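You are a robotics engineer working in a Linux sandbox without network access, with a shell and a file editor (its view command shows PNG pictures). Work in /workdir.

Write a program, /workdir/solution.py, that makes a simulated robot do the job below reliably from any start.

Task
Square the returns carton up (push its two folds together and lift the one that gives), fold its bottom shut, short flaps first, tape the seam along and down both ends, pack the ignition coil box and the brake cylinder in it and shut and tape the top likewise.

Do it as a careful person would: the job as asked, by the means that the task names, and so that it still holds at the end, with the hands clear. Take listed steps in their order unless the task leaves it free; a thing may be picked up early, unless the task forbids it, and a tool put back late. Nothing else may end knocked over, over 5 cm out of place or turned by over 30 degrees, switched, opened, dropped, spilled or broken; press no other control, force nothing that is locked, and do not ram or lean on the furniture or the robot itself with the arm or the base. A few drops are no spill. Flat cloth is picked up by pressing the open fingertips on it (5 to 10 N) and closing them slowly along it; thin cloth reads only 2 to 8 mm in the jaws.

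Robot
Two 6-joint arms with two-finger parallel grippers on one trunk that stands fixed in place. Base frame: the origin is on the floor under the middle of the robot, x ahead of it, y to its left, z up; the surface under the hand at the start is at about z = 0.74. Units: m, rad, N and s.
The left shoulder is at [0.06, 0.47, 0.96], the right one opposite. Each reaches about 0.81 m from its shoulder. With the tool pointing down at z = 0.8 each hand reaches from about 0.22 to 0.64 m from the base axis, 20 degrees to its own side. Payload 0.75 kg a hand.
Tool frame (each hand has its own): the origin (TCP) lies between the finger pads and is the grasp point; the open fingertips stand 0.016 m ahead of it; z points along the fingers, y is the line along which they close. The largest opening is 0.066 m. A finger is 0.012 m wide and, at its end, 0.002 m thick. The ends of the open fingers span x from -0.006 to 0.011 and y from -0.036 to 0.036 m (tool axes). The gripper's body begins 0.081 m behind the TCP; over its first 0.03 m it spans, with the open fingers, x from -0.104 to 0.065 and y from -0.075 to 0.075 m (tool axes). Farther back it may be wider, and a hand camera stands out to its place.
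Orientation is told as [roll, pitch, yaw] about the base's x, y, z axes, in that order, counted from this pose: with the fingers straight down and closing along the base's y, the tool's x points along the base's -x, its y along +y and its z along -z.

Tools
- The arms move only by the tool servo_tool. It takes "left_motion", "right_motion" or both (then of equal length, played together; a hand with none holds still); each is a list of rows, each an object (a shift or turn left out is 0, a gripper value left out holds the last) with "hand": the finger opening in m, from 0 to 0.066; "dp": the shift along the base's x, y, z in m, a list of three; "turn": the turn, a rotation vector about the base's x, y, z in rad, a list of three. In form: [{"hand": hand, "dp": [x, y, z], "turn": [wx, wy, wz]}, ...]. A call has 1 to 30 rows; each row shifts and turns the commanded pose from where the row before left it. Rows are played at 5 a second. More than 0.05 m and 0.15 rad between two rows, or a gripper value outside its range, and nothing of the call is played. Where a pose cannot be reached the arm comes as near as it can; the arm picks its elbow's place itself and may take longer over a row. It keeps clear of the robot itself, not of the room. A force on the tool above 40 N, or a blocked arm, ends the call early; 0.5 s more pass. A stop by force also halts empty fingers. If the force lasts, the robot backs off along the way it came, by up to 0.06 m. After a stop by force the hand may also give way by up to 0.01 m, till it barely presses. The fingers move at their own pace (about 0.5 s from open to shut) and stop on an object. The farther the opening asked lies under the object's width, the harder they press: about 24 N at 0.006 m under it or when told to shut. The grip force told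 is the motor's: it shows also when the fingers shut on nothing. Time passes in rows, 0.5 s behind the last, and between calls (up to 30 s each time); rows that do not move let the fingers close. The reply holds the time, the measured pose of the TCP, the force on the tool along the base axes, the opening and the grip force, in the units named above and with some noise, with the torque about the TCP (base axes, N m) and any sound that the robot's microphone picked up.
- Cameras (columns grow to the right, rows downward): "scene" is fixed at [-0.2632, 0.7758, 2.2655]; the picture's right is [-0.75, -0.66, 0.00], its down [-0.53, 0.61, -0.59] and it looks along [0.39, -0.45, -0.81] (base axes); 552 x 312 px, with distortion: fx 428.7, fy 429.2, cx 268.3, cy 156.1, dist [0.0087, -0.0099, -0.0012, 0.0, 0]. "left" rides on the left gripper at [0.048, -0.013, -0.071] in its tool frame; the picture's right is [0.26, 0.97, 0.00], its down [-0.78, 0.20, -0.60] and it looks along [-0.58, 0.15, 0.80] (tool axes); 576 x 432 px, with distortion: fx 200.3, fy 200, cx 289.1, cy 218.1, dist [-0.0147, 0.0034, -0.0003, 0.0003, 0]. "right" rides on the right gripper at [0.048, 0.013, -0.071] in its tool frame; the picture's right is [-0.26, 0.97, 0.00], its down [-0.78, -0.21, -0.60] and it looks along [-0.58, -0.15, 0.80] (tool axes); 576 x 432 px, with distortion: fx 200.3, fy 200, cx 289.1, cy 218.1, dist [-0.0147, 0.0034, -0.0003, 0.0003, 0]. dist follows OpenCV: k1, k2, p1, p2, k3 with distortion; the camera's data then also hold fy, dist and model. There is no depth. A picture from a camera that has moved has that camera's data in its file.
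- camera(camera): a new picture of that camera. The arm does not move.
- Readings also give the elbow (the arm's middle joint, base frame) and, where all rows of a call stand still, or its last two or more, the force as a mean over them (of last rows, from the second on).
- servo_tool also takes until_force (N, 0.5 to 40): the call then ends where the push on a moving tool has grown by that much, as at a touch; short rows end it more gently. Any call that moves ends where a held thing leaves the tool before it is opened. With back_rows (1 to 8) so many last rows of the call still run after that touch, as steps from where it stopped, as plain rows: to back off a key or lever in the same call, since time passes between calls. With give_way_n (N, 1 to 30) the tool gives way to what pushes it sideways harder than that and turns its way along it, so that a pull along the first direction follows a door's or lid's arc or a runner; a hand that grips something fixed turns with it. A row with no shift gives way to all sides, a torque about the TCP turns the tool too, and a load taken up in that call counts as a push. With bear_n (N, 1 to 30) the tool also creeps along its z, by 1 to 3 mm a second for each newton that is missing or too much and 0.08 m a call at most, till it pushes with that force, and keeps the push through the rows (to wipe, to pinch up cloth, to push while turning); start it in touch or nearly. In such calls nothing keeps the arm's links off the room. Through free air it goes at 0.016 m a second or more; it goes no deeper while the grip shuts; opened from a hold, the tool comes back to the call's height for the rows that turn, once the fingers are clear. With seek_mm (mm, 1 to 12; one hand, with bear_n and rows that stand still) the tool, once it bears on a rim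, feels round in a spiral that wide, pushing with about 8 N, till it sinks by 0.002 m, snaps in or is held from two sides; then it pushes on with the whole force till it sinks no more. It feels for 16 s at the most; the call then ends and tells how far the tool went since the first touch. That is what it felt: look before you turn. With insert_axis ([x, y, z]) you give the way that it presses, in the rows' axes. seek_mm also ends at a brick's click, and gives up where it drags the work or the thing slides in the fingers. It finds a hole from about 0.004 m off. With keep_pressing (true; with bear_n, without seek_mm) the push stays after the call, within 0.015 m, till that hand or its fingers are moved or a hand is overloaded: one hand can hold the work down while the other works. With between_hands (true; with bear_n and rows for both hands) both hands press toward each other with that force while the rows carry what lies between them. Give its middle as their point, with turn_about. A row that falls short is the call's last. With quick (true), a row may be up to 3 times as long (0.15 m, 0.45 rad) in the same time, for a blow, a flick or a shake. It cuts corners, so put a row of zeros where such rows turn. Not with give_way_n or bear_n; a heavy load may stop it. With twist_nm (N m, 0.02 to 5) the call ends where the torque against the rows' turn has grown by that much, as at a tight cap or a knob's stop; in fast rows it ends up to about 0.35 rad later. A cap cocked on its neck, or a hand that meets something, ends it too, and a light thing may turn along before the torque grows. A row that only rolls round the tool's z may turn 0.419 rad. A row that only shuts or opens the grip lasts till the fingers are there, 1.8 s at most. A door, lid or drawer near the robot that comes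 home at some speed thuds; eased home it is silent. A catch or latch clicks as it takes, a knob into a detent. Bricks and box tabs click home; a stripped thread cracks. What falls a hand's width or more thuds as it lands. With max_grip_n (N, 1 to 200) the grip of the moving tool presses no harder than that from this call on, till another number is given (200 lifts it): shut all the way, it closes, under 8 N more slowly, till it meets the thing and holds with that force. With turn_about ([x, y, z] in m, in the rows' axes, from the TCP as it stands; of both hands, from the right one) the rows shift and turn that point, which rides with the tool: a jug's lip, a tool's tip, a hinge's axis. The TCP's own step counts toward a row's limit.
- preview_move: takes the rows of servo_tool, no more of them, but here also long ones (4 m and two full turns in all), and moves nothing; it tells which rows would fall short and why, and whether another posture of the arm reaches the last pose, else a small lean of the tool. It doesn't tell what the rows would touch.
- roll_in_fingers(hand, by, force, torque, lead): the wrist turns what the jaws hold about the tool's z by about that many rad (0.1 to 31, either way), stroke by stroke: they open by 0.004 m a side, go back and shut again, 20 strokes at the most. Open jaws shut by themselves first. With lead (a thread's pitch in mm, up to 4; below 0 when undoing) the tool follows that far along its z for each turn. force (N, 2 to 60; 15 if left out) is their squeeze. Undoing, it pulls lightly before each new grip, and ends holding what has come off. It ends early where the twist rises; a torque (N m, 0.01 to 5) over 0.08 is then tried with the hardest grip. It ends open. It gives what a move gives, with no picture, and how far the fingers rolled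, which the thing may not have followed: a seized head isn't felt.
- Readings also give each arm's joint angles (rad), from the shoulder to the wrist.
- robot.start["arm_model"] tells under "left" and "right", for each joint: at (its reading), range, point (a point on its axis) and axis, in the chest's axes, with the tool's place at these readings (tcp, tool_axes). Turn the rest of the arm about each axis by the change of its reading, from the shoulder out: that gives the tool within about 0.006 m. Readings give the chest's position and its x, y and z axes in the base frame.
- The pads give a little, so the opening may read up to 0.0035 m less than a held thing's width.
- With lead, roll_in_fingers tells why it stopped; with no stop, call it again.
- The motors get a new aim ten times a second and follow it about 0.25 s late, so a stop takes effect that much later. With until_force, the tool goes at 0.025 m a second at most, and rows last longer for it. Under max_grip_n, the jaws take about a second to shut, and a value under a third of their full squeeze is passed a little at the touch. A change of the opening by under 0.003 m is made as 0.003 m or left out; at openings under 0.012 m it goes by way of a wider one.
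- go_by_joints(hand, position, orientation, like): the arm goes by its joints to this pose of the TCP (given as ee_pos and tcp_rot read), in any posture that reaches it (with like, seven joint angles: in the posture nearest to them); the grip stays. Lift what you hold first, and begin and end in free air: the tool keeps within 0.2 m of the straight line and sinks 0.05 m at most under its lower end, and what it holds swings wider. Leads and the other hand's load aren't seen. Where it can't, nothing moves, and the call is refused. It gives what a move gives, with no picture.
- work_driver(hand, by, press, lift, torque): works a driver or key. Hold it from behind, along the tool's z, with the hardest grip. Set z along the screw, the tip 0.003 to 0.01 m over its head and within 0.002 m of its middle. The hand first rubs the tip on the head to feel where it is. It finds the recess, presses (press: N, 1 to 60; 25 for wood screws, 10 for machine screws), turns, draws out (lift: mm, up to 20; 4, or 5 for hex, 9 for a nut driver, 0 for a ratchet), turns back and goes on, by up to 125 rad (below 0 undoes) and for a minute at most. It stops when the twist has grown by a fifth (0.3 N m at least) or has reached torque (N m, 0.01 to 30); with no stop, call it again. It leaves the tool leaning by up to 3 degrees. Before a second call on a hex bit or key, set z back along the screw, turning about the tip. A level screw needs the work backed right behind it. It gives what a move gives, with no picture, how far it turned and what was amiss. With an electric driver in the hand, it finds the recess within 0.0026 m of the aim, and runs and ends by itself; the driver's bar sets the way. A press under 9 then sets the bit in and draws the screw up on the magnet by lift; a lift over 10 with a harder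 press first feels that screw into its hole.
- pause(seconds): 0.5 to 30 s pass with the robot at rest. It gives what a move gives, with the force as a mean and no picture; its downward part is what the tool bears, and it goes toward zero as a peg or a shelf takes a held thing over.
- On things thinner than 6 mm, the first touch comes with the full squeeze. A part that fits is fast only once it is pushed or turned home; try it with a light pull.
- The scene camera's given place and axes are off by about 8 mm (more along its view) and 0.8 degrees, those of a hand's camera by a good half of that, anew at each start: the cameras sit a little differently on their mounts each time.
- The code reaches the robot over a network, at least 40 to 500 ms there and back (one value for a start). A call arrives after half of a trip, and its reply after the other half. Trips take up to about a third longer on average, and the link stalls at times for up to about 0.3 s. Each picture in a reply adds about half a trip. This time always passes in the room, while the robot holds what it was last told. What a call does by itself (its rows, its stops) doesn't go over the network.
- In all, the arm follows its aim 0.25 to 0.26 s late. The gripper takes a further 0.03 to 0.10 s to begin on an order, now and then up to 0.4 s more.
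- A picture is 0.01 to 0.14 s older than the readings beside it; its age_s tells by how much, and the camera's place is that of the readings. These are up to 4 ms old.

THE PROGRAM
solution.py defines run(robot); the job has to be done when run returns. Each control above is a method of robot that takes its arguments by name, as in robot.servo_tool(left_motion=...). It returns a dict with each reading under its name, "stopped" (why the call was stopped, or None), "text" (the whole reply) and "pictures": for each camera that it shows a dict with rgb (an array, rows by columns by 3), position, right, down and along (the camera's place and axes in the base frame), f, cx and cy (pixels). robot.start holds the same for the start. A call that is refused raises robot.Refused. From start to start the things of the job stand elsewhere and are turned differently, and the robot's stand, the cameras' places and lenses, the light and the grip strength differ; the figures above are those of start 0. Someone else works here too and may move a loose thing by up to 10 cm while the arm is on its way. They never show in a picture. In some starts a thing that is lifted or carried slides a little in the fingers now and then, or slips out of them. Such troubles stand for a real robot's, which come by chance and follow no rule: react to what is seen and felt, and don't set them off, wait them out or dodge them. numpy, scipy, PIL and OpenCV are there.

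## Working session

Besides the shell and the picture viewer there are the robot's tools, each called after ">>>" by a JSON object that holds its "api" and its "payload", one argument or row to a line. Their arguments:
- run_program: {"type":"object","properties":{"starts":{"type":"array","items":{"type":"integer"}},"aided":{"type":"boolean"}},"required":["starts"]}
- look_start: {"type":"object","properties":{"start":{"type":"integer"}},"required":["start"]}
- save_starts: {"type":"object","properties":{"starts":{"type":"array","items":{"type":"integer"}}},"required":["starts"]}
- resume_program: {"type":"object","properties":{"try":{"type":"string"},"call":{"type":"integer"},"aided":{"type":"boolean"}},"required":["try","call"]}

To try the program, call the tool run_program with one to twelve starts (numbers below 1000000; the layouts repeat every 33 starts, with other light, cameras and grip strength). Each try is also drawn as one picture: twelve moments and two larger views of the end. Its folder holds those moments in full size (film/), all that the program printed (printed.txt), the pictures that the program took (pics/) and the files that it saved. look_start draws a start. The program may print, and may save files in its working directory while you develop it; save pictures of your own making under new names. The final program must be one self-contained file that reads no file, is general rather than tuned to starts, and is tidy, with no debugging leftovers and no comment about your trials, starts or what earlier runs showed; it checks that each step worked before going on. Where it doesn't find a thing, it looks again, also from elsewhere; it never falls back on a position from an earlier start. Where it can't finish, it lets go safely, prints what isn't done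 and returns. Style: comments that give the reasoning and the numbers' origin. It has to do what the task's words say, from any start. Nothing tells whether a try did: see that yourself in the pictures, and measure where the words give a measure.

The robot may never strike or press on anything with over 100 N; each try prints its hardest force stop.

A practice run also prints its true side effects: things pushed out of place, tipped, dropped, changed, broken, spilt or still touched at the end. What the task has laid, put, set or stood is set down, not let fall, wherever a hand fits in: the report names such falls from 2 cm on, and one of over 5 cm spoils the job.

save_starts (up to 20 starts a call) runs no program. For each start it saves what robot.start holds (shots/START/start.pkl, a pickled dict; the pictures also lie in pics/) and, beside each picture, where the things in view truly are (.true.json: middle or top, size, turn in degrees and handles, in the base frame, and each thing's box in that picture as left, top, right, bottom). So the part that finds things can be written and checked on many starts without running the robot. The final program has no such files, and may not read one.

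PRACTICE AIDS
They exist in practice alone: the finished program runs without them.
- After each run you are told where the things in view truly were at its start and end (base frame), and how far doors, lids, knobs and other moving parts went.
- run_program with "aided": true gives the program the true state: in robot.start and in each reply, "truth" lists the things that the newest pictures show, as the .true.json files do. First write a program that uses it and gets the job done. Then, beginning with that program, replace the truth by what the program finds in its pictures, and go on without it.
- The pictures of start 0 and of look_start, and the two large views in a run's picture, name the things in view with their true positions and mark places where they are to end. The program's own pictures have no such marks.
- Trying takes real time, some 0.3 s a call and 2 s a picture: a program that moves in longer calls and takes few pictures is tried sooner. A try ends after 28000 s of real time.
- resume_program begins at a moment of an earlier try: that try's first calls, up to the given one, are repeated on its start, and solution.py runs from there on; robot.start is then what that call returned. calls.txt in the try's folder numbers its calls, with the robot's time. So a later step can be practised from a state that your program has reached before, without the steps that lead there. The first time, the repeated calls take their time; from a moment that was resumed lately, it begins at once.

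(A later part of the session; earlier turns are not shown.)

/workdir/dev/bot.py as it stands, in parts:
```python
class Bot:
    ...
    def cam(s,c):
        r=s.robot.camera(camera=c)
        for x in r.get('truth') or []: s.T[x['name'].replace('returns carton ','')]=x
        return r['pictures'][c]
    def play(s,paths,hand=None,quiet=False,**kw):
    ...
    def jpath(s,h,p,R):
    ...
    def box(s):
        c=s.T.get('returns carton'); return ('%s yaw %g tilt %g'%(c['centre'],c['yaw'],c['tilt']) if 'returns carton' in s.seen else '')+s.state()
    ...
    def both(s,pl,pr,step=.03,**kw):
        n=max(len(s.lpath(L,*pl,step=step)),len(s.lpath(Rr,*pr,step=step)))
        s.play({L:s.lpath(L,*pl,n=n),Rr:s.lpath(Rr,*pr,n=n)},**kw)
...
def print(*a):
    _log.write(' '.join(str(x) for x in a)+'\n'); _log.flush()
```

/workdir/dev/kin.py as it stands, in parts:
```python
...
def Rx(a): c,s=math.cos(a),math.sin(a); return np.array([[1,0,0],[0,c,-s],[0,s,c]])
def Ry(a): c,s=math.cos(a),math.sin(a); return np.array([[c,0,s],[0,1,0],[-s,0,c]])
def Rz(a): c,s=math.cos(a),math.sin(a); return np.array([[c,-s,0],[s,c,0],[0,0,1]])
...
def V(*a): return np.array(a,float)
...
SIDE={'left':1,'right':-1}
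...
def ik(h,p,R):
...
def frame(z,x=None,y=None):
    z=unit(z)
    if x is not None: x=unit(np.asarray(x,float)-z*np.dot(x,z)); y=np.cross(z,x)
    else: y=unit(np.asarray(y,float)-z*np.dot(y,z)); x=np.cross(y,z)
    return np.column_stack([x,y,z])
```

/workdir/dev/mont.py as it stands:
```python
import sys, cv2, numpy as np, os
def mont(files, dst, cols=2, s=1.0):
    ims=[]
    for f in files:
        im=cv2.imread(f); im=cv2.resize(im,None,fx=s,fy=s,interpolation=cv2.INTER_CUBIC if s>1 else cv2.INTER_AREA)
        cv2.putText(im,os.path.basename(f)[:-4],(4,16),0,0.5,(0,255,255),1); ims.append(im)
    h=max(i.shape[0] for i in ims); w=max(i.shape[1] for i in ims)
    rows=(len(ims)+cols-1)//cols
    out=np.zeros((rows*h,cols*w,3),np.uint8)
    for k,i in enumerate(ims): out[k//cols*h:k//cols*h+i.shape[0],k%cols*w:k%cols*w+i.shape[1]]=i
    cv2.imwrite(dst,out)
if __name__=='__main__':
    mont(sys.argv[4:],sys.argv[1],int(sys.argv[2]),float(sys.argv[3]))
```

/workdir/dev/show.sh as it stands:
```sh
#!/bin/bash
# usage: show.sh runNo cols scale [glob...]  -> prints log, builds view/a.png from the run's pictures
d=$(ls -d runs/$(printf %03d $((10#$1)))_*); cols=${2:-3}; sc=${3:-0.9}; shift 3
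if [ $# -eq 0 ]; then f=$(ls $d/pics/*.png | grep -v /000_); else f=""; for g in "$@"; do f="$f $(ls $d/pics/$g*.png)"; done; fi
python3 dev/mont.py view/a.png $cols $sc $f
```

>>> {"api": "resume_program", "payload": {
  "try": "011_start0",
  "call": 62,
  "aided": true
}}

```text
start 0: the program ran to its end; ended at 134 s after 25 calls; force stops 0; side effects: returns left bottom is still touched; returns right bottom is still touched; picture: runs/030_start0/film.png
truly, at the start (base frame, m): returns carton middle [0.352, -0.065, 0.742], turned -90.0 degrees; ignition coil box middle [0.461, 0.373, 0.767], turned -166.0 degrees; returns carton inside top [0.307, -0.065, 0.828], turned -90.0 degrees; brake cylinder middle [0.409, 0.245, 0.763], turned 80.0 degrees; returns carton left wall middle [0.352, -0.03, 0.749], turned to 2.0 degrees (shut 90.0, open 0.0); returns carton left bottom flap middle [0.262, -0.03, 0.749], turned to 0.0 degrees (shut 90.0, open 0.0); returns carton front bottom flap middle [0.258, -0.065, 0.742], turned to 0.0 degrees (shut 90.0, open 0.0); returns carton left top flap middle [0.442, -0.03, 0.749], turned to 0.0 degrees (shut 90.0, open 0.0); returns carton front top flap middle [0.446, -0.065, 0.742], turned to 0.0 degrees (shut 90.0, open 0.0); returns carton back wall middle [0.352, -0.235, 0.752], turned to 178.0 degrees (shut 90.0, open 0.0); returns carton back bottom flap middle [0.258, -0.235, 0.752], turned to 0.0 degrees (shut 90.0, open 0.0); returns carton back top flap middle [0.446, -0.235, 0.752], turned to 0.0 degrees (shut 90.0, open 0.0); carton leaflet middle [0.682, -0.15, 0.873], turned -90.0 degrees
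truly, at the end (base frame, m): returns carton middle [0.236, -0.06, 0.872], turned -92.0 degrees; ignition coil box middle [0.461, 0.373, 0.767], turned -166.0 degrees; returns carton inside top [0.319, -0.063, 0.923], turned -92.0 degrees; brake cylinder middle [0.409, 0.245, 0.763], turned 80.0 degrees; returns carton left bottom flap middle [0.319, 0.065, 0.968], turned to -2.8 degrees (shut 90.0, open 0.0); returns carton right bottom flap middle [0.312, -0.182, 0.968], turned to -1.8 degrees (shut 90.0, open 0.0); returns carton left wall middle [0.326, 0.063, 0.878], turned to 92.3 degrees (shut 90.0, open 0.0); returns carton right wall middle [0.319, -0.181, 0.878], turned to 92.3 degrees (shut 90.0, open 0.0); returns carton back bottom flap middle [0.402, -0.058, 0.979], turned to 0.0 degrees (shut 90.0, open 0.0); returns carton front bottom flap middle [0.229, -0.06, 0.965], turned to 0.0 degrees (shut 90.0, open 0.0); returns carton back wall middle [0.409, -0.058, 0.885], turned to 87.7 degrees (shut 90.0, open 0.0); returns carton left top flap middle [0.333, 0.062, 0.789], turned to 0.0 degrees (shut 90.0, open 0.0); returns carton right top flap middle [0.325, -0.181, 0.789], turned to -0.0 degrees (shut 90.0, open 0.0); returns carton back top flap middle [0.416, -0.058, 0.791], turned to 0.0 degrees (shut 90.0, open 0.0); returns carton front top flap middle [0.254, -0.06, 0.781], turned to 15.5 degrees (shut 90.0, open 0.0); carton leaflet middle [0.682, -0.15, 0.873], turned -90.0 degrees
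truly, parts that move: returns carton left wall turns from 90 (shut) to 0 (open) degrees: 2 at the start, 2 to 92.3 on the way, 92.3 at the end; returns carton left bottom flap turns from 90 (shut) to 0 (open) degrees: 0 at the start, -2.8 to 0 on the way, -2.8 at the end; returns carton front bottom flap turns from 90 (shut) to 0 (open) degrees: 0 at the start, 0 to 0 on the way, 0 at the end; returns carton left top flap turns from 90 (shut) to 0 (open) degrees: 0 at the start, 0 to 0 on the way, 0 at the end; returns carton front top flap turns from 90 (shut) to 0 (open) degrees: 0 at the start, 0 to 15.5 on the way, 15.5 at the end; returns carton back wall turns from 90 (shut) to 0 (open) degrees: 178 at the start, 87.7 to 178 on the way, 87.7 at the end; returns carton back bottom flap turns from 90 (shut) to 0 (open) degrees: 0 at the start, 0 to 0 on the way, 0 at the end; returns carton back top flap turns from 90 (shut) to 0 (open) degrees: 0 at the start, 0 to 0 on the way, 0 at the end
```

```bash
cd /workdir && cat runs/030*/log.txt; dev/show.sh 30 3 0.9
```

```text
t109 l [0.301 0.151 1.021] e[ 1  1 -9] F[ 0  0 -5] w0.050 r [ 0.304 -0.248  1.033] e[4 2 3] F[5 4 1] w0.030 L[0.358, 0.061, 0.829] 88.2 b:l0,r-0,f0,b0 t:l0,r-0,b0
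t113 l [0.199 0.064 0.995] e[1 3 0] F[ 0  7 -1] w0.050 r [ 0.2   -0.183  1.   ] e[2 0 6] F[1 2 3] w0.050 L[0.358, 0.061, 0.829] 88.2 b:l0,r-0,f0,b0 t:l0,r-0,b0
t115 l [0.2   0.061 0.901] e[1 0 6] F[ 0 -2  3] w0.050 r [ 0.201 -0.184  0.903] e[ 2 -1  8] F[-1  2  3] w0.050 L[0.358, 0.061, 0.829] 88.2 b:l0,r-0,f0,b0 t:l0,r-0,b0
t117 l [0.252 0.062 0.855] e[0 1 5] F[-1  1  2] w0.050 r [ 0.253 -0.184  0.858] e[ 1 -1  8] F[0 3 3] w0.050 L[0.363, 0.059, 0.829] 86.8 b:l0,r-0,f0,b0 t:l0,r-0,f0,b0
t119 l [0.248 0.058 0.854] e[-4 -3  4] F[0 0 2] w0.003 r [ 0.252 -0.181  0.858] e[0 2 8] F[0 2 2] w0.003 L[0.359, 0.065, 0.829] 88.4 b:l-2.3,r-4.1,f0,b0 t:l0,r-0,f0,b0
t120 l [0.248 0.059 0.867] e[-7 -2 -7] F[ 0 -5 -4] w0.003 r [ 0.251 -0.181  0.876] e[-3  2  1] F[-1  4 -5] w0.003 L[0.356, 0.065, 0.835] 87.6 b:l-2.2,r-4.5,f0,b0 t:l0,r-0,f1.6,b0
    [0.348, -0.055, 0.75] yaw -91 tilt 4 L[0.356, 0.065, 0.835] 87.6 b:l-2.2,r-4.5,f0,b0 t:l0,r-0,f1.6,b0
t122 l [0.252 0.06  0.908] e[ -6  -2 -11] F[-1 -3 -5] w0.003 r [ 0.255 -0.182  0.917] e[-3  1 -2] F[ 0  4 -5] w0.003 L[0.353, 0.065, 0.859] 87.3 b:l-1.4,r-3.8,f0,b0 t:l0,r-0,f1.3,b0
    [0.33, -0.055, 0.777] yaw -91 tilt 13 L[0.353, 0.065, 0.859] 87.3 b:l-1.4,r-3.8,f0,b0 t:l0,r-0,f1.3,b0
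t124 l [0.26  0.06  0.965] e[ -4  -1 -11] F[ 0 -2 -5] w0.002 r [ 0.263 -0.184  0.972] e[-1 -1 -5] F[-1  2 -5] w0.003 L[0.345, 0.063, 0.894] 87.7 b:l-0.4,r-2.9,f0,b0 t:l0,r-0,f1.3,b0
    [0.304, -0.056, 0.819] yaw -91 tilt 27 L[0.345, 0.063, 0.894] 87.7 b:l-0.4,r-2.9,f0,b0 t:l0,r-0,f1.3,b0
t125 l [0.268 0.061 1.008] e[-2  0 -2] F[-4  8 -4] w0.002 r [ 0.27  -0.185  1.011] e[ 0 -2  1] F[-3 -5 -4] w0.003 L[0.335, 0.063, 0.921] 89.1 b:l-0.3,r-2.4,f0,b0 t:l0,r-0,f1.3,b0
    [0.277, -0.057, 0.855] yaw -91 tilt 40 L[0.335, 0.063, 0.921] 89.1 b:l-0.3,r-2.4,f0,b0 t:l0,r-0,f1.3,b0
t126 l [0.291 0.061 1.024] e[ 1  0 -2] F[-5 10 -5] w0.002 r [ 0.291 -0.186  1.027] e[ 1 -3  1] F[-5 -6 -4] w0.003 L[0.337, 0.062, 0.926] 89.9 b:l-0.2,r-2.2,f0,b0 t:l0,r-0,f1.3,b0
    [0.264, -0.058, 0.874] yaw -92 tilt 53 L[0.337, 0.062, 0.926] 89.9 b:l-0.2,r-2.2,f0,b0 t:l0,r-0,f1.3,b0
t128 l [0.312 0.061 1.022] e[ 2  0 -2] F[-8 11 -6] w0.002 r [ 0.311 -0.186  1.025] e[ 1 -3  2] F[-6 -6 -2] w0.003 L[0.334, 0.062, 0.917] 90.5 b:l-0.3,r-1.8,f0,b0 t:l0,r-0,f1.3,b0
    [0.251, -0.058, 0.882] yaw -92 tilt 66 L[0.334, 0.062, 0.917] 90.5 b:l-0.3,r-1.8,f0,b0 t:l0,r-0,f1.3,b0
t129 l [0.332 0.061 1.   ] e[ 2  0 -3] F[-10  12  -4] w0.002 r [ 0.332 -0.185  1.005] e[ 2 -2  2] F[-7 -6 -3] w0.003 L[0.33, 0.063, 0.895] 90.6 b:l-0.3,r-1.6,f0,b0 t:l0,r-0,f1.3,b0
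    [0.241, -0.057, 0.879] yaw -92 tilt 80 L[0.33, 0.063, 0.895] 90.6 b:l-0.3,r-1.6,f0,b0 t:l0,r-0,f1.3,b0
t130 l [0.333 0.061 0.994] e[ 3  0 -1] F[ 7 -8  7] w0.002 r [ 0.334 -0.186  1.002] e[ 4 -3  6] F[ 2 -1  2] w0.003 L[0.331, 0.062, 0.889] 90.7 b:l-0,r-2,f0,b0 t:l0,r-0,f2.2,b0
    [0.242, -0.059, 0.875] yaw -92 tilt 80 L[0.331, 0.062, 0.889] 90.7 b:l-0,r-2,f0,b0 t:l0,r-0,f2.2,b0
t131 l [0.333 0.06  0.988] e[ 3 -1  1] F[10 -9 12] w0.002 r [ 0.334 -0.186  0.994] e[ 4 -3  7] F[ 0 -2  4] w0.003 L[0.326, 0.062, 0.883] 91.3 b:l-0.4,r-1.4,f0,b0 t:l0,r-0,f10.9,b0
    [0.236, -0.059, 0.873] yaw -92 tilt 83 L[0.326, 0.062, 0.883] 91.3 b:l-0.4,r-1.4,f0,b0 t:l0,r-0,f10.9,b0
t133 l [0.336 0.061 0.984] e[6 0 5] F[11 -9 14] w0.002 r [ 0.336 -0.186  0.988] e[ 6 -3  9] F[ 8  2 14] w0.003 L[0.325, 0.062, 0.879] 92 b:l-1.3,r-1.1,f0,b0 t:l0,r-0,f15,b0
    [0.235, -0.06, 0.872] yaw -92 tilt 85 L[0.325, 0.062, 0.879] 92 b:l-1.3,r-1.1,f0,b0 t:l0,r-0,f15,b0
t134 l [0.338 0.063 0.983] e[ 8  2 12] F[12 -8 18] w0.002 r [ 0.339 -0.186  0.987] e[ 9 -3 16] F[10  2 22] w0.003 L[0.326, 0.063, 0.878] 92.3 b:l-2.8,r-1.8,f0,b0 t:l0,r-0,f15.5,b0
    [0.236, -0.06, 0.872] yaw -92 tilt 86 L[0.326, 0.063, 0.878] 92.3 b:l-2.8,r-1.8,f0,b0 t:l0,r-0,f15.5,b0
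```

View /workdir/view/a.png

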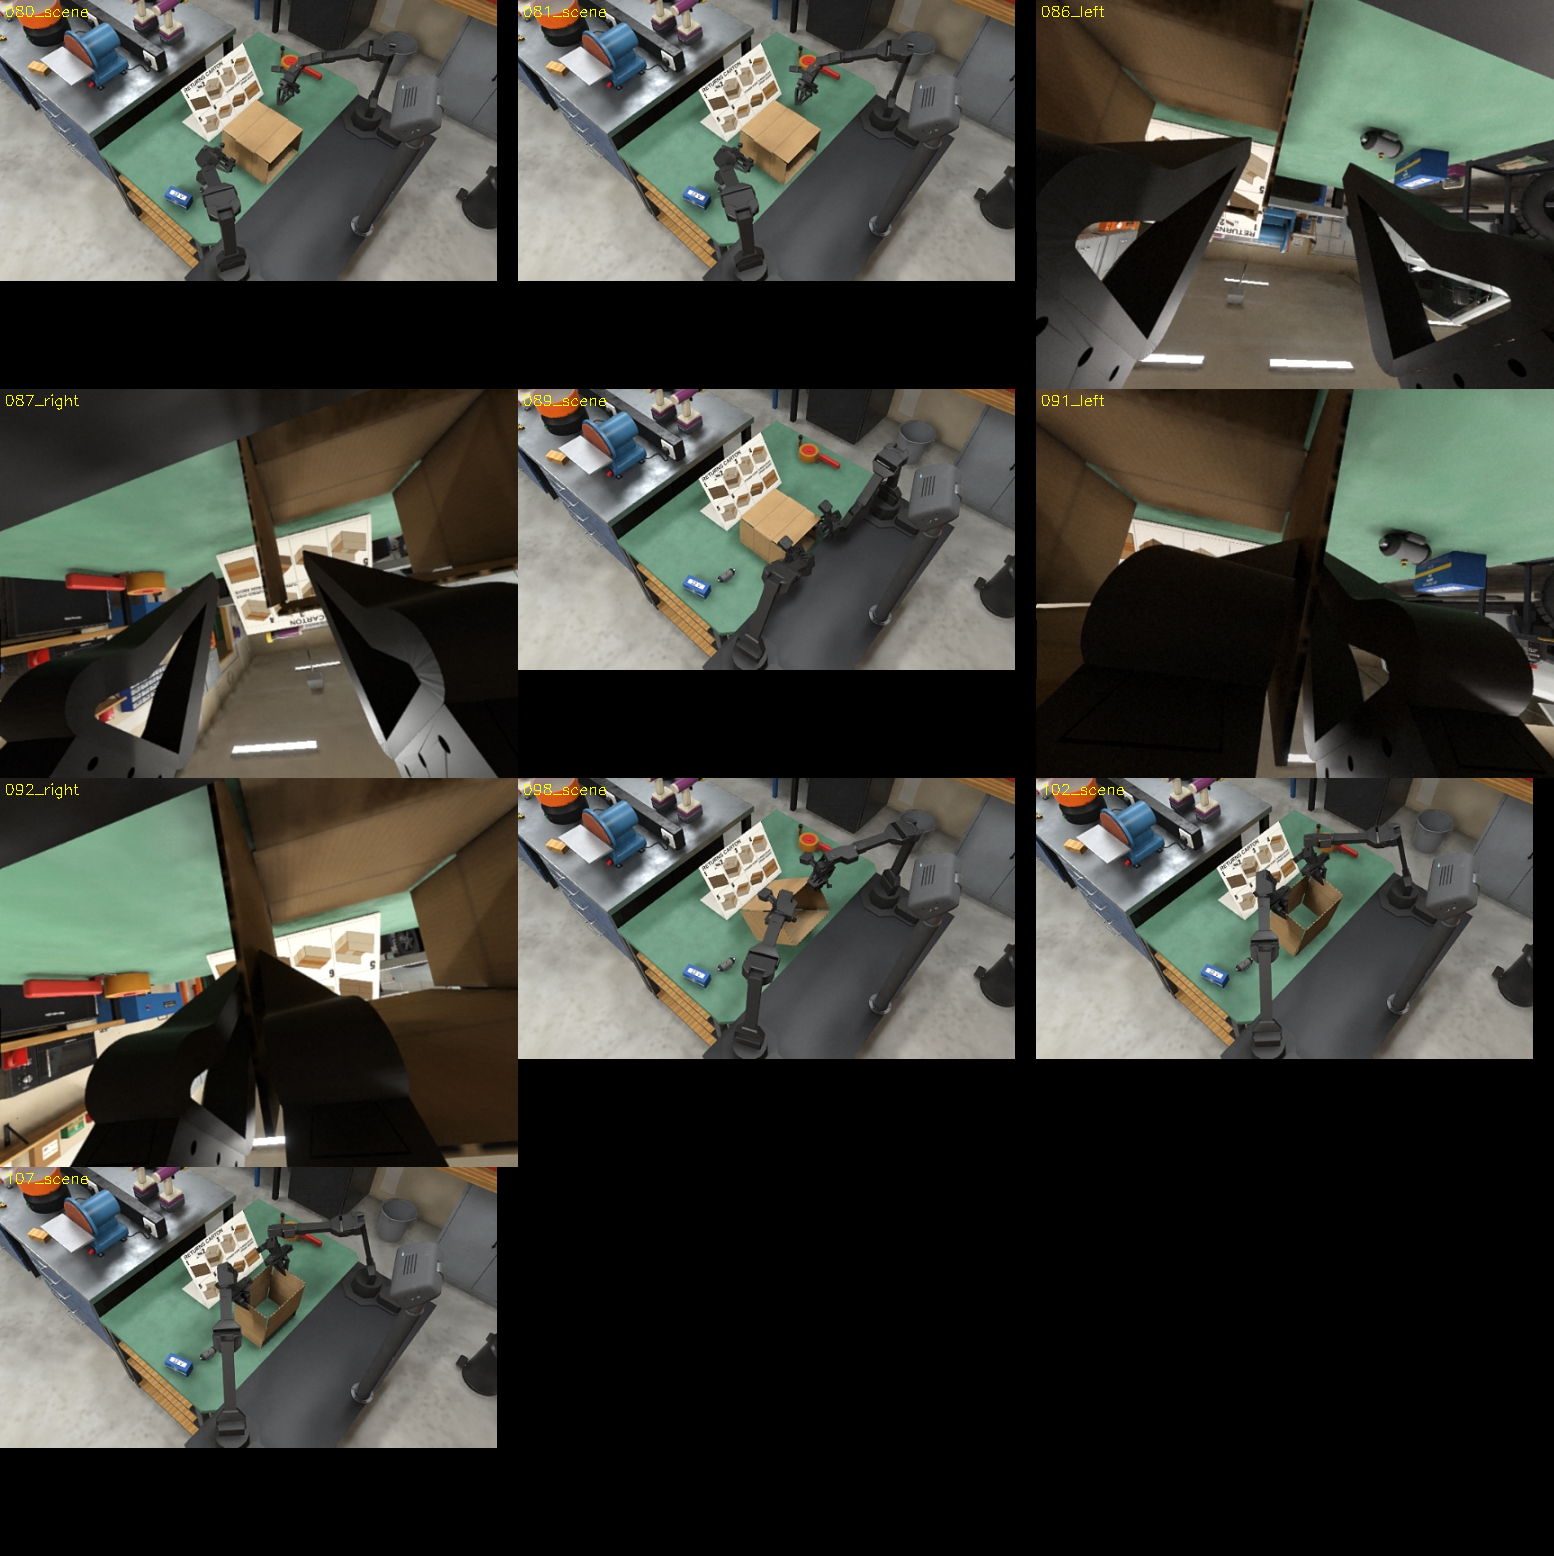

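```bash
cd /workdir
cat > dev/t17.py <<'E'
TIP=.016
def RP(p,sx=-1):
    p=np.radians(p); return frame(V(np.cos(p),0,-np.sin(p)),x=sx*V(np.sin(p),0,np.cos(p)))
def run(robot):
    b=Bot(robot)
    b.cam('scene')
    yl,yr=.061,-.183
    p0=32
    g=V(.252,0,.86); R=RP(p0)
    b.both((V(.3,.15,1.03),b.cmd[L][1]),(V(.3,-.25,1.03),b.cmd[Rr][1]),quiet=True)
    pre=g-R[:,2]*.07
    b.play({L:b.jpath(L,pre+V(0,yl,.1),R),Rr:b.jpath(Rr,pre+V(0,yr,.1),R)},hand={L:.05,Rr:.05},quiet=True)
    b.both((pre+V(0,yl,0),R),(pre+V(0,yr,0),R),quiet=True)
    b.both((g+V(0,yl,0),R),(g+V(0,yr,0),R),step=.01)
    b.play({L:[b.cmd[L]]*4,Rr:[b.cmd[Rr]]*4},hand={L:0,Rr:0})
    P={L:[],Rr:[]}
    for a in np.arange(3,91,3):
        t=np.radians(a); d=Ry(t)@(g-V(.495,0,.74))
        x=np.interp(a,[0,45,90],[.252,.29,.37]); q=V(x,0,.74+d[2]+.025*min(1,a/30)); R=RP(p0+a)
        P[L].append((q+V(0,yl+.06*a/90,0),R)); P[Rr].append((q+V(0,yr+.06*a/90,0),R))
    b.play(P); print('   ',b.box())
    for i in range(4):
        b.both((b.cmd[L][0]-V(0,0,.008),R),(b.cmd[Rr][0]-V(0,0,.008),R),step=.004); print('   ',b.box())
    b.play({L:[b.cmd[L]]*3,Rr:[b.cmd[Rr]]*3},hand={L:.04,Rr:.04}); print('   ',b.box())
    b.both((b.cmd[L][0]+V(0,0,.06),RP(90)),(b.cmd[Rr][0]+V(0,0,.06),RP(90))); 
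    b.cam('scene'); print('   ',b.box(),b.T['inside'])
    c=np.array(b.T['inside']['top']); yaw=np.radians(b.T['inside']['yaw']+90)
    Rb=Rz(yaw)
    def at(h,a,r):
        s=SIDE[h]; a=np.radians(a); R=Rb@Rx(-s*np.radians(20))@RP(70)
        tip=c+Rb@V(.025,s*(.122-r*np.sin(a)+.004*np.cos(a)),r*np.cos(a)+.004*np.sin(a))
        return tip-R[:,2]*TIP,R
    b.both(at(L,-20,.13),at(Rr,-20,.13),hand={L:0,Rr:0})
    b.both(at(L,-25,.06),at(Rr,-25,.06))
    for a in [-10,0,15,30,45,60,75,90]:
        b.both(at(L,a,.055),at(Rr,a,.055),step=.006); print('      ',b.box()[:40])
    for a in [60,30,0]:
        b.both(at(L,a,.055),at(Rr,a,.055),step=.006)
    for a in [30,60,90,110,125,135,145]:
        b.both(at(L,a,.055),at(Rr,a,.055),step=.006); print('      ',b.box()[:40])
    b.cam('scene')
    b.both((b.cmd[L][0]+V(0,0.01,.06),b.cmd[L][1]),(b.cmd[Rr][0]+V(0,-.01,.06),b.cmd[Rr][1]),step=.01)
    b.both((b.cmd[L][0]+V(0,0.06,.1),b.cmd[L][1]),(b.cmd[Rr][0]+V(0,-.06,.1),b.cmd[Rr][1]))
    b.cam('scene'); print('   ',b.box(),b.T['inside'])
E
cat dev/kin.py dev/bot.py dev/t17.py > solution.py
```

```text
(no output)
```

>>> {"api": "resume_program", "payload": {
  "try": "011_start0",
  "call": 62,
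  "aided": true
}}

```text
start 0: the program ran to its end; ended at 163 s after 38 calls; force stops 0; side effects: none; picture: runs/031_start0/film.png
truly, at the start (base frame, m): returns carton middle [0.352, -0.065, 0.742], turned -90.0 degrees; ignition coil box middle [0.461, 0.373, 0.767], turned -166.0 degrees; returns carton inside top [0.307, -0.065, 0.828], turned -90.0 degrees; brake cylinder middle [0.409, 0.245, 0.763], turned 80.0 degrees; returns carton left wall middle [0.352, -0.03, 0.749], turned to 2.0 degrees (shut 90.0, open 0.0); returns carton left bottom flap middle [0.262, -0.03, 0.749], turned to 0.0 degrees (shut 90.0, open 0.0); returns carton front bottom flap middle [0.258, -0.065, 0.742], turned to 0.0 degrees (shut 90.0, open 0.0); returns carton left top flap middle [0.442, -0.03, 0.749], turned to 0.0 degrees (shut 90.0, open 0.0); returns carton front top flap middle [0.446, -0.065, 0.742], turned to 0.0 degrees (shut 90.0, open 0.0); returns carton back wall middle [0.352, -0.235, 0.752], turned to 178.0 degrees (shut 90.0, open 0.0); returns carton back bottom flap middle [0.258, -0.235, 0.752], turned to 0.0 degrees (shut 90.0, open 0.0); returns carton back top flap middle [0.446, -0.235, 0.752], turned to 0.0 degrees (shut 90.0, open 0.0); carton leaflet middle [0.682, -0.15, 0.873], turned -90.0 degrees
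truly, at the end (base frame, m): returns carton middle [0.25, 0.01, 0.876], turned -91.0 degrees; ignition coil box middle [0.461, 0.373, 0.767], turned -166.0 degrees; returns carton inside top [0.337, 0.008, 0.921], turned -91.0 degrees; brake cylinder middle [0.409, 0.245, 0.763], turned 80.0 degrees; returns carton left bottom flap middle [0.338, 0.087, 0.936], turned to 73.2 degrees (shut 90.0, open 0.0); returns carton right bottom flap middle [0.336, -0.075, 0.938], turned to 70.3 degrees (shut 90.0, open 0.0); returns carton left wall middle [0.34, 0.128, 0.876], turned to 88.8 degrees (shut 90.0, open 0.0); returns carton right wall middle [0.334, -0.115, 0.876], turned to 88.8 degrees (shut 90.0, open 0.0); returns carton back bottom flap middle [0.425, 0.003, 0.97], turned to -1.3 degrees (shut 90.0, open 0.0); returns carton front bottom flap middle [0.25, 0.01, 0.97], turned to 0.0 degrees (shut 90.0, open 0.0); returns carton back wall middle [0.424, 0.003, 0.876], turned to 91.2 degrees (shut 90.0, open 0.0); returns carton left top flap middle [0.34, 0.128, 0.787], turned to 0.0 degrees (shut 90.0, open 0.0); returns carton right top flap middle [0.334, -0.115, 0.787], turned to -0.0 degrees (shut 90.0, open 0.0); returns carton back top flap middle [0.424, 0.003, 0.783], turned to -0.1 degrees (shut 90.0, open 0.0); returns carton front top flap middle [0.252, 0.01, 0.783], turned to 1.6 degrees (shut 90.0, open 0.0); carton leaflet middle [0.682, -0.15, 0.873], turned -90.0 degrees
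truly, parts that move: returns carton left wall turns from 90 (shut) to 0 (open) degrees: 2 at the start, 2 to 91.3 on the way, 88.8 at the end; returns carton left bottom flap turns from 90 (shut) to 0 (open) degrees: 0 at the start, -2.9 to 132.8 on the way, 73.2 at the end; returns carton front bottom flap turns from 90 (shut) to 0 (open) degrees: 0 at the start, 0 to 0 on the way, 0 at the end; returns carton left top flap turns from 90 (shut) to 0 (open) degrees: 0 at the start, 0 to 0 on the way, 0 at the end; returns carton front top flap turns from 90 (shut) to 0 (open) degrees: 0 at the start, 0 to 4.7 on the way, 1.6 at the end; returns carton back wall turns from 90 (shut) to 0 (open) degrees: 178 at the start, 88.7 to 178 on the way, 91.2 at the end; returns carton back bottom flap turns from 90 (shut) to 0 (open) degrees: 0 at the start, -1.3 to 0 on the way, -1.3 at the end; returns carton back top flap turns from 90 (shut) to 0 (open) degrees: 0 at the start, -0.2 to 4.8 on the way, -0.1 at the end
```

```bash
cd /workdir && cat runs/031*/log.txt | sed 's/ L\[[^]]*\]/ W/'; ls runs/031*/pics; tail -3 runs/031*/calls.txt
```

```text
t117 l [0.252 0.062 0.865] e[0 1 5] F[ 0 -2  2] w0.050 r [ 0.253 -0.183  0.868] e[1 0 8] F[0 2 3] w0.050 W 87.2 b:l0,r-0,f0,b0 t:l0,r-0,b0
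t119 l [0.248 0.058 0.864] e[-4 -3  4] F[-1 -1  1] w0.003 r [ 0.251 -0.18   0.868] e[-1  3  8] F[0 1 2] w0.003 W 88.5 b:l-2.9,r-4.1,f0,b-0.1 t:l0,r-0,b0
t126 l [0.37  0.122 1.007] e[ 1  1 -1] F[-12  10  -5] w0.002 r [ 0.372 -0.124  1.009] e[ 2 -1  1] F[-12  -9  -5] w0.003 W 90.7 b:l-1.7,r-1.2,f0,b-0.9 t:l0,r-0,b0
     W 90.7 b:l-1.7,r-1.2,f0,b-0.9 t:l0,r-0,b0
t127 l [0.372 0.121 1.   ] e[2 0 0] F[ 4 -2  3] w0.002 r [ 0.373 -0.124  1.001] e[ 3 -1  1] F[6 3 2] w0.003 W 90.7 b:l-1.6,r-0.9,f0,b-0.9 t:l0,r-0,b0
     W 90.7 b:l-1.6,r-0.9,f0,b-0.9 t:l0,r-0,b0
t128 l [0.372 0.122 0.988] e[ 2  1 -4] F[ 7 -5  2] w0.002 r [ 0.373 -0.124  0.993] e[ 3 -1  1] F[7 4 3] w0.003 W 90.7 b:l-1,r-1.3,f0,b-0.9 t:l0,r-0,b0
     W 90.7 b:l-1,r-1.3,f0,b-0.9 t:l0,r-0,b0
t129 l [0.372 0.122 0.98 ] e[ 2  1 -4] F[ 4 -2  2] w0.002 r [ 0.373 -0.124  0.983] e[ 3 -1 -1] F[7 4 4] w0.003 W 90.7 b:l-1.2,r-1.1,f0,b-0.9 t:l0,r-0,b0
     W 90.7 b:l-1.2,r-1.1,f0,b-0.9 t:l0,r-0,b0
t130 l [0.373 0.122 0.978] e[3 1 2] F[ 7 -2 12] w0.002 r [ 0.372 -0.124  0.983] e[ 2 -1  7] F[10  7 13] w0.003 W 91.3 b:l-0.7,r-1.8,f0,b-1.3 t:l0,r-0,b0.7
     W 91.3 b:l-0.7,r-1.8,f0,b-1.3 t:l0,r-0,b0.7
t132 l [0.373 0.121 0.976] e[3 0 0] F[ 4 -4  3] w0.039 r [ 0.372 -0.123  0.98 ] e[2 0 4] F[2 2 3] w0.039 W 91.3 b:l-0.6,r-1.4,f0,b-1.3 t:l0,r-0,b0.7
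     W 91.3 b:l-0.6,r-1.4,f0,b-1.3 t:l0,r-0,b0.7
t133 l [0.373 0.12  1.026] e[  3  -2 -10] F[ 10 -10   4] w0.039 r [ 0.372 -0.12   1.03 ] e[ 3  3 -6] F[9 9 4] w0.039 W 91 b:l-0.6,r-1.4,f0,b-1.3 t:l0,r-0,b0.7
     W 91 b:l-0.6,r-1.4,f0,b-1.3 t:l0,r-0,b0.7 {'name': 'returns carton inside', 'top': [0.337, 0.001, 0.921], 'size': [0.228, 0.158], 'yaw': -92.0}
t135 l [0.365 0.173 1.05 ] e[ 2 -3 -6] F[ 4 -5  2] w0.000 r [ 0.351 -0.172  1.054] e[ 1  2 -2] F[6 6 3] w0.000 W 91 b:l-0.6,r-1.4,f0,b-1.3 t:l0,r-0,f1.5,b0.7
t136 l [0.363 0.156 0.992] e[1 0 4] F[ 1 -1  3] w0.000 r [ 0.353 -0.157  0.994] e[ 2 -1  6] F[1 1 3] w0.000 W 91 b:l-0.6,r-1.4,f0,b-1.3 t:l0,r-0,f1.5,b0.7
t138 l [0.361 0.142 0.986] e[ 0  2 -2] F[-4  6 -3] w0.000 r [ 0.35  -0.143  0.989] e[-2 -3  0] F[-4 -6 -2] w0.000 W 91 b:l-0.6,r-1.4,f0,b-1.3 t:l0,r-0,f1.5,b0.7
       [0.251, 0.003, 0.876] yaw -92 tilt 90 L[
t138 l [0.36  0.133 0.988] e[-1  2 -2] F[-4  6 -3] w0.000 r [ 0.351 -0.134  0.99 ] e[-1 -4  0] F[-4 -6 -2] w0.000 W 91 b:l-0.6,r-0.2,f0,b-1.3 t:l0,r-0,f1.5,b0.7
       [0.251, 0.003, 0.876] yaw -92 tilt 90 L[
t140 l [0.364 0.123 0.987] e[ 4  6 -2] F[-4  8  0] w0.000 r [ 0.355 -0.124  0.99 ] e[ 3 -7  1] F[-4 -9  0] w0.000 W 90.1 b:l7.2,r7.1,f0,b-1.3 t:l0,r-0,f1.3,b2.1
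       [0.254, 0.005, 0.877] yaw -91 tilt 90 L[
t141 l [0.367 0.115 0.985] e[ 7 11  0] F[-4 11  2] w0.000 r [ 0.359 -0.113  0.987] e[  6 -10   3] F[ -5 -11   0] w0.000 W 90.1 b:l17.8,r19,f0,b-1.3 t:l0,r-0,f0.3,b4.8
       [0.258, 0.005, 0.876] yaw -92 tilt 90 L[
t142 l [0.367 0.102 0.978] e[ 8 10  2] F[-3 10  3] w0.000 r [ 0.36  -0.101  0.98 ] e[  6 -10   3] F[-4 -9  3] w0.000 W 90.1 b:l35.5,r34.2,f0,b-1.3 t:l0,r-0,f0.3,b4.8
       [0.258, 0.005, 0.876] yaw -92 tilt 90 L[
t143 l [0.365 0.09  0.968] e[6 8 2] F[-4  9  4] w0.000 r [ 0.358 -0.089  0.97 ] e[ 5 -8  4] F[-3 -8  4] w0.000 W 90.1 b:l55.6,r51.3,f0,b-1.3 t:l0,r-0,f1.4,b3.7
       [0.256, 0.005, 0.876] yaw -92 tilt 90 L[
t144 l [0.365 0.082 0.955] e[6 7 2] F[-3  8  5] w0.000 r [ 0.358 -0.081  0.957] e[ 5 -6  4] F[-3 -7  4] w0.000 W 90.2 b:l74,r67.6,f0,b-1.3 t:l0,r-0,f1.4,b3.7
       [0.256, 0.005, 0.876] yaw -92 tilt 90 L[
t146 l [0.366 0.076 0.946] e[7 3 7] F[2 2 6] w0.000 r [ 0.36  -0.075  0.948] e[ 6 -3  8] F[ 2 -1  6] w0.000 W 90.1 b:l85.9,r80.2,f0,b-1.3 t:l0,r-0,f0.8,b4.3
       [0.257, 0.005, 0.876] yaw -92 tilt 90 L[
t147 l [0.359 0.081 0.957] e[ 0  0 -9] F[ 0 -1 -2] w0.000 r [ 0.353 -0.082  0.959] e[-1 -1 -7] F[ 1  1 -2] w0.000 W 90.1 b:l72,r65.4,f0,b-1.3 t:l0,r-0,f4.7,b0.3
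t149 l [0.361 0.1   0.977] e[ 1 -4 -8] F[ 6 -7  0] w0.000 r [ 0.354 -0.101  0.98 ] e[ 1  2 -4] F[ 4  8 -1] w0.000 W 89.7 b:l43.5,r40.1,f0,b-1.3 t:l0,r-0,f1.3,b1.3
t150 l [0.362 0.128 0.985] e[ 1 -4 -5] F[ 6 -7 -1] w0.000 r [ 0.352 -0.129  0.986] e[ 1  2 -4] F[5 6 1] w0.000 W 89.7 b:l43.5,r40.1,f0,b-1.3 t:l0,r-0,f1.3,b1.3
t152 l [0.361 0.106 0.983] e[ 1  2 -2] F[-4  6 -2] w0.000 r [ 0.352 -0.107  0.985] e[-1 -4  0] F[-4 -6 -2] w0.000 W 89.7 b:l43.5,r40.1,f0,b-1.3 t:l0,r-0,f1.3,b1.3
       [0.253, 0.007, 0.876] yaw -92 tilt 90 L[
t154 l [0.361 0.088 0.964] e[ 1  6 -2] F[-4  7  1] w0.000 r [ 0.354 -0.088  0.966] e[ 1 -7  0] F[-4 -8  0] w0.000 W 89.6 b:l60.8,r55.3,f0,b-1.3 t:l0,r-0,f1.1,b2.2
       [0.255, 0.006, 0.876] yaw -92 tilt 90 L[
t155 l [0.365 0.076 0.946] e[6 3 7] F[0 1 7] w0.000 r [ 0.359 -0.076  0.947] e[ 5 -4  8] F[ 0 -3  5] w0.000 W 89.4 b:l86.2,r80.8,f0,b-1.3 t:l0,r-0,f0.3,b4.1
       [0.258, 0.007, 0.876] yaw -92 tilt 90 L[
t156 l [0.364 0.074 0.928] e[5 0 8] F[1 0 8] w0.000 r [ 0.358 -0.074  0.931] e[ 4 -1 11] F[2 0 7] w0.000 W 89.4 b:l106.7,r98,f0,b-1.3 t:l0,r-0,f0.5,b3.8
       [0.258, 0.007, 0.876] yaw -92 tilt 90 L[
t158 l [0.36  0.076 0.914] e[ 1 -4  8] F[ 0 -1  6] w0.000 r [ 0.356 -0.077  0.918] e[ 2  2 11] F[1 2 7] w0.000 W 89.4 b:l120.4,r112.5,f0,b-1.3 t:l0,r-0,f2,b2.4
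       [0.255, 0.007, 0.876] yaw -92 tilt 90 L[
t159 l [0.358 0.081 0.906] e[-1 -5  7] F[ 0 -4  6] w0.000 r [ 0.354 -0.081  0.91 ] e[ 0  4 11] F[2 4 5] w0.000 W 89.4 b:l130.5,r122.4,f0,b-1.3 t:l0,r-0,f3.2,b1.1
       [0.253, 0.007, 0.876] yaw -92 tilt 90 L[
t160 l [0.358 0.082 0.904] e[ -2 -11  11] F[ 5 -9 10] w0.000 r [ 0.353 -0.085  0.902] e[ 0  7 10] F[ 4  7 10] w0.000 W 89.4 b:l132.8,r131.4,f0,b-1.3 t:l0,r-0,f3.4,b0.9
       [0.253, 0.007, 0.876] yaw -92 tilt 90 L[
t162 l [0.354 0.101 0.942] e[ -6  -2 -10] F[ 0 -2 -3] w0.000 r [ 0.35  -0.103  0.943] e[-3 -1 -9] F[ 0  0 -5] w0.000 W 88.8 b:l92.2,r78.2,f0,b-1.3 t:l0,r-0,f1.7,b-0.2
t163 l [0.36  0.161 1.041] e[  0  -1 -11] F[ 0  0 -5] w0.000 r [ 0.353 -0.162  1.045] e[ 0  0 -8] F[ 0 -1 -5] w0.000 W 88.8 b:l73.2,r70.3,f0,b-1.3 t:l0,r-0,f1.6,b-0.1
    [0.25, 0.01, 0.876] yaw -91 tilt 90 W 88.8 b:l73.2,r70.3,f0,b-1.3 t:l0,r-0,f1.6,b-0.1 {'name': 'returns carton inside', 'top': [0.337, 0.008, 0.921], 'size': [0.228, 0.158], 'yaw': -91.0}
080_scene.json
080_scene.png
081_scene.json
081_scene.png
097_scene.json
097_scene.png
121_scene.json
121_scene.png
124_scene.json
124_scene.png
98 161.8 s servo_tool
99 163.2 s servo_tool
100 163.2 s camera
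```

```bash
cd /workdir
cat > dev/t18.py <<'E'
TIP=.016
Z=V(0,0,1)
def run(robot):
    b=Bot(robot)
    b.cam('scene')
    c=np.array(b.T['inside']['top'])+V(0,0,.004); yaw=np.radians(b.T['inside']['yaw']+90)
    Rb=Rz(yaw)
    def RT(h,e=50):
        e=np.radians(e); return Rb@frame(V(0,-SIDE[h]*np.cos(e),-np.sin(e)),x=Z)
    def at(h,a,r,y=.025):
        s=SIDE[h]; a=np.radians(a); R=RT(h)
        tip=c+Rb@V(-s*(.087-r*np.sin(a)+.004*np.cos(a)),s*y,r*np.cos(a)+.004*np.sin(a))
        return tip-R[:,2]*TIP,R
    for h in SIDE: print(ik(h,*at(h,-20,.13)),ik(h,*at(h,90,.055)))
    b.play({h:b.jpath(h,*at(h,-20,.14)) for h in SIDE},hand={L:0,Rr:0})
    b.both(at(L,-35,.075),at(Rr,-35,.075))
    b.cam('scene')
    for a in [-10,0,10,20,30,45,60,75,85,95]:
        b.both(at(L,a,.06),at(Rr,a,.06),step=.006); print('      ',b.box()[:40])
        if a in (30,95): b.cam('scene')
    b.cam('left'); b.cam('right')
E
cat dev/kin.py dev/bot.py dev/t18.py > solution.py
```

```text
(no output)
```

>>> {"api": "resume_program", "payload": {
  "try": "031_start0",
  "call": 100,
  "aided": true
}}

```text
start 0: the program ran to its end; ended at 185 s after 18 calls; force stops 2, the hardest at 40 N; side effects: returns back bottom is still touched; returns front bottom is still touched; picture: runs/032_start0/film.png
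truly, at the start (base frame, m): returns carton middle [0.352, -0.065, 0.742], turned -90.0 degrees; ignition coil box middle [0.461, 0.373, 0.767], turned -166.0 degrees; returns carton inside top [0.307, -0.065, 0.828], turned -90.0 degrees; brake cylinder middle [0.409, 0.245, 0.763], turned 80.0 degrees; returns carton left wall middle [0.352, -0.03, 0.749], turned to 2.0 degrees (shut 90.0, open 0.0); returns carton left bottom flap middle [0.262, -0.03, 0.749], turned to 0.0 degrees (shut 90.0, open 0.0); returns carton front bottom flap middle [0.258, -0.065, 0.742], turned to 0.0 degrees (shut 90.0, open 0.0); returns carton left top flap middle [0.442, -0.03, 0.749], turned to 0.0 degrees (shut 90.0, open 0.0); returns carton front top flap middle [0.446, -0.065, 0.742], turned to 0.0 degrees (shut 90.0, open 0.0); returns carton back wall middle [0.352, -0.235, 0.752], turned to 178.0 degrees (shut 90.0, open 0.0); returns carton back bottom flap middle [0.258, -0.235, 0.752], turned to 0.0 degrees (shut 90.0, open 0.0); returns carton back top flap middle [0.446, -0.235, 0.752], turned to 0.0 degrees (shut 90.0, open 0.0); carton leaflet middle [0.682, -0.15, 0.873], turned -90.0 degrees
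truly, at the end (base frame, m): returns carton middle [0.285, 0.015, 0.876], turned -113.0 degrees; ignition coil box middle [0.461, 0.373, 0.767], turned -166.0 degrees; returns carton inside top [0.364, -0.019, 0.921], turned -113.0 degrees; brake cylinder middle [0.409, 0.245, 0.763], turned 80.0 degrees; returns carton front bottom flap middle [0.289, 0.013, 0.97], turned to 5.7 degrees (shut 90.0, open 0.0); returns carton back bottom flap middle [0.441, -0.05, 0.97], turned to 5.5 degrees (shut 90.0, open 0.0); returns carton back wall middle [0.445, -0.052, 0.876], turned to 89.6 degrees (shut 90.0, open 0.0); returns carton left bottom flap middle [0.397, 0.055, 0.936], turned to 73.0 degrees (shut 90.0, open 0.0); returns carton right bottom flap middle [0.333, -0.093, 0.938], turned to 70.6 degrees (shut 90.0, open 0.0); returns carton left wall middle [0.413, 0.093, 0.876], turned to 90.4 degrees (shut 90.0, open 0.0); returns carton right wall middle [0.317, -0.131, 0.876], turned to 90.4 degrees (shut 90.0, open 0.0); returns carton front top flap middle [0.285, 0.015, 0.783], turned to 0.3 degrees (shut 90.0, open 0.0); returns carton back top flap middle [0.444, -0.052, 0.783], turned to 1.4 degrees (shut 90.0, open 0.0); returns carton left top flap middle [0.413, 0.093, 0.787], turned to 0.0 degrees (shut 90.0, open 0.0); returns carton right top flap middle [0.317, -0.131, 0.787], turned to -0.0 degrees (shut 90.0, open 0.0); carton leaflet middle [0.682, -0.15, 0.873], turned -90.0 degrees
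truly, parts that move: returns carton left wall turns from 90 (shut) to 0 (open) degrees: 2 at the start, 2 to 92 on the way, 90.4 at the end; returns carton left bottom flap turns from 90 (shut) to 0 (open) degrees: 0 at the start, -2.9 to 132.9 on the way, 73 at the end; returns carton front bottom flap turns from 90 (shut) to 0 (open) degrees: 0 at the start, 0 to 7.3 on the way, 5.7 at the end; returns carton left top flap turns from 90 (shut) to 0 (open) degrees: 0 at the start, 0 to 0 on the way, 0 at the end; returns carton front top flap turns from 90 (shut) to 0 (open) degrees: 0 at the start, -1.4 to 1.6 on the way, 0.3 at the end; returns carton back wall turns from 90 (shut) to 0 (open) degrees: 178 at the start, 88 to 178 on the way, 89.6 at the end; returns carton back bottom flap turns from 90 (shut) to 0 (open) degrees: 0 at the start, -0.9 to 7.9 on the way, 5.5 at the end; returns carton back top flap turns from 90 (shut) to 0 (open) degrees: 0 at the start, -0.3 to 4 on the way, 1.4 at the end
```

```bash
cd /workdir && cat runs/032*/log.txt | sed 's/ L\[[^]]*\]/ W/'; tail -1 runs/032*/calls.txt; dev/show.sh 32 3 0.8 13 14 15
```

```text
[array([ 1.0982, -0.0868,  1.8347,  0.4449,  0.8121,  2.4219]), array([ 1.0982, -0.0868,  1.8347, -2.6966, -0.8121, -0.7197])] [array([0.8644, 0.2297, 1.8424, 0.7741, 0.6698, 1.8761]), array([ 0.8644,  0.2297,  1.8424, -2.3675, -0.6698, -1.2655])]
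[array([0.6502, 0.5836, 0.8748, 0.5528, 1.2469, 2.1946]), array([ 0.6502,  0.5836,  0.8748, -2.5888, -1.2469, -0.947 ])] [array([0.7998, 0.3724, 1.6222, 0.7097, 0.7238, 1.963 ]), array([ 0.7998,  0.3724,  1.6222, -2.4318, -0.7238, -1.1786])]
t167 l [0.205 0.049 1.07 ] e[3 0 3] F[ 2 -3 -1] w0.000 r [ 0.477 -0.031  1.072] e[1 0 5] F[-12  -8  -6] w0.000 W 89.2 b:l73,r70.4,f0,b-0.9 t:l0,r-0,f1.6,b0
t168 l [0.207 0.049 1.014] e[ 0  0 17] F[ 0 -1  4] w0.000 r [ 0.474 -0.031  0.989] e[ 3  0 -8] F[13 10  1] w0.000 W 89.2 b:l73,r70.4,f0,b-0.9 t:l0,r-0,f1.6,b0
t170 l [0.235 0.051 1.004] e[-4  3  9] F[-5  6 -2] w0.000 r [ 0.446 -0.032  0.991] e[ 7 -2 -5] F[11  8  1] w0.000 W 89.2 b:l73,r70.4,f1.1,b1.7 t:l0,r-0,f1.6,b0
       [0.252, 0.012, 0.876] yaw -93 tilt 90 L[
t171 l [0.245 0.049 1.006] e[-5  2  9] F[-6  6 -3] w0.000 r [ 0.438 -0.034  0.992] e[10 -5 -5] F[12  8  1] w0.000 W 91.3 b:l73,r70.4,f3,b3.4 t:l0,r-0,f1.1,b0
       [0.253, 0.014, 0.876] yaw -97 tilt 90 L[
t172 l [0.252 0.048 1.006] e[-7  1  9] F[-8  8 -1] w0.000 r [ 0.432 -0.038  0.994] e[14 -8 -3] F[13  6  2] w0.000 W 90.3 b:l73.1,r70.5,f6,b6.8 t:l0,r-0,f0.6,b0.1
       [0.254, 0.014, 0.876] yaw -98 tilt 90 L[
t173 l [0.257 0.046 1.006] e[-13   0  11] F[-10  11   2] w0.000 r [ 0.431 -0.042  0.995] e[ 23 -13   0] F[15  4  3] w0.000 W 90.1 b:l73.1,r70.5,f6.7,b7.6 t:l0,r-0,f0.4,b0.2
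       [0.256, 0.014, 0.876] yaw -100 tilt 90 L
t174 l [0.263 0.044 1.006] e[-17  -3  15] F[-12  11   5] w0.000 r [ 0.432 -0.049  0.996] e[ 33 -21   4] F[17  2  4] w0.000 W 90.1 b:l73.1,r70.6,f6.9,b7.7 t:l0,r-0,f0.1,b0.3
       [0.26, 0.013, 0.876] yaw -102 tilt 90 L[
t175 l [0.271 0.04  1.006] e[-22  -6  24] F[-18  18  13] w0.000 r [ 0.434 -0.059  0.997] e[ 48 -31  14] F[20 -2 10] w0.000 W 90 b:l73.1,r70.8,f7.1,b7.8 t:l0,r-0,f-0.5,b0.9
       [0.266, 0.011, 0.876] yaw -105 tilt 90 L
t176 l [0.276 0.038 1.006] e[-27  -8  35] F[-22  24  22] w0.000 r [ 0.435 -0.065  0.998] e[ 61 -37  27] F[23 -3 16] w0.000 W 90 b:l73.1,r70.9,f7.3,b7.9 t:l0,r-0,f-1,b1.4
       [0.269, 0.01, 0.876] yaw -107 tilt 90 L[
STOP stopped in row 3 (left hand): the force on the tool passed its limit at 40 N (the readings are from after the stop); the commanded pose is now the measured one
t177 l [0.277 0.036 1.005] e[0 0 0] F[-2  2  0] w0.000 r [ 0.437 -0.067  0.999] e[0 0 0] F[-5 -4 -1] w0.000 W 90.1 b:l73,r70.8,f6.6,b6.7 t:l0,r-0,f-1.4,b1.6
       [0.272, 0.009, 0.876] yaw -108 tilt 90 L
STOP stopped in row 16 (left hand): the force on the tool passed its limit at 40 N (the readings are from after the stop); the commanded pose is now the measured one
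t181 l [0.281 0.029 1.   ] e[0 0 0] F[-2  2 -1] w0.000 r [ 0.446 -0.07   1.   ] e[0 0 0] F[0 0 0] w0.000 W 90.8 b:l73,r70.6,f4.5,b5 t:l0,r-0,f-0.8,b2.8
       [0.283, 0.013, 0.876] yaw -111 tilt 90 L
STOP stopped in row 19 (right hand): the arm was blocked (hand on something outside); the commanded pose is now the measured one
t185 l [0.279 0.026 0.984] e[0 0 0] F[-1  0  0] w0.000 r [ 0.446 -0.074  0.985] e[0 0 0] F[ 3 -1 -2] w0.000 W 90.3 b:l73,r70.6,f6,b5.7 t:l0,r-0,f0.3,b1.4
       [0.284, 0.015, 0.876] yaw -113 tilt 90 L
118 185.3 s camerals: cannot access 'runs/032_start0/pics/15*.png': No such file or directory
```

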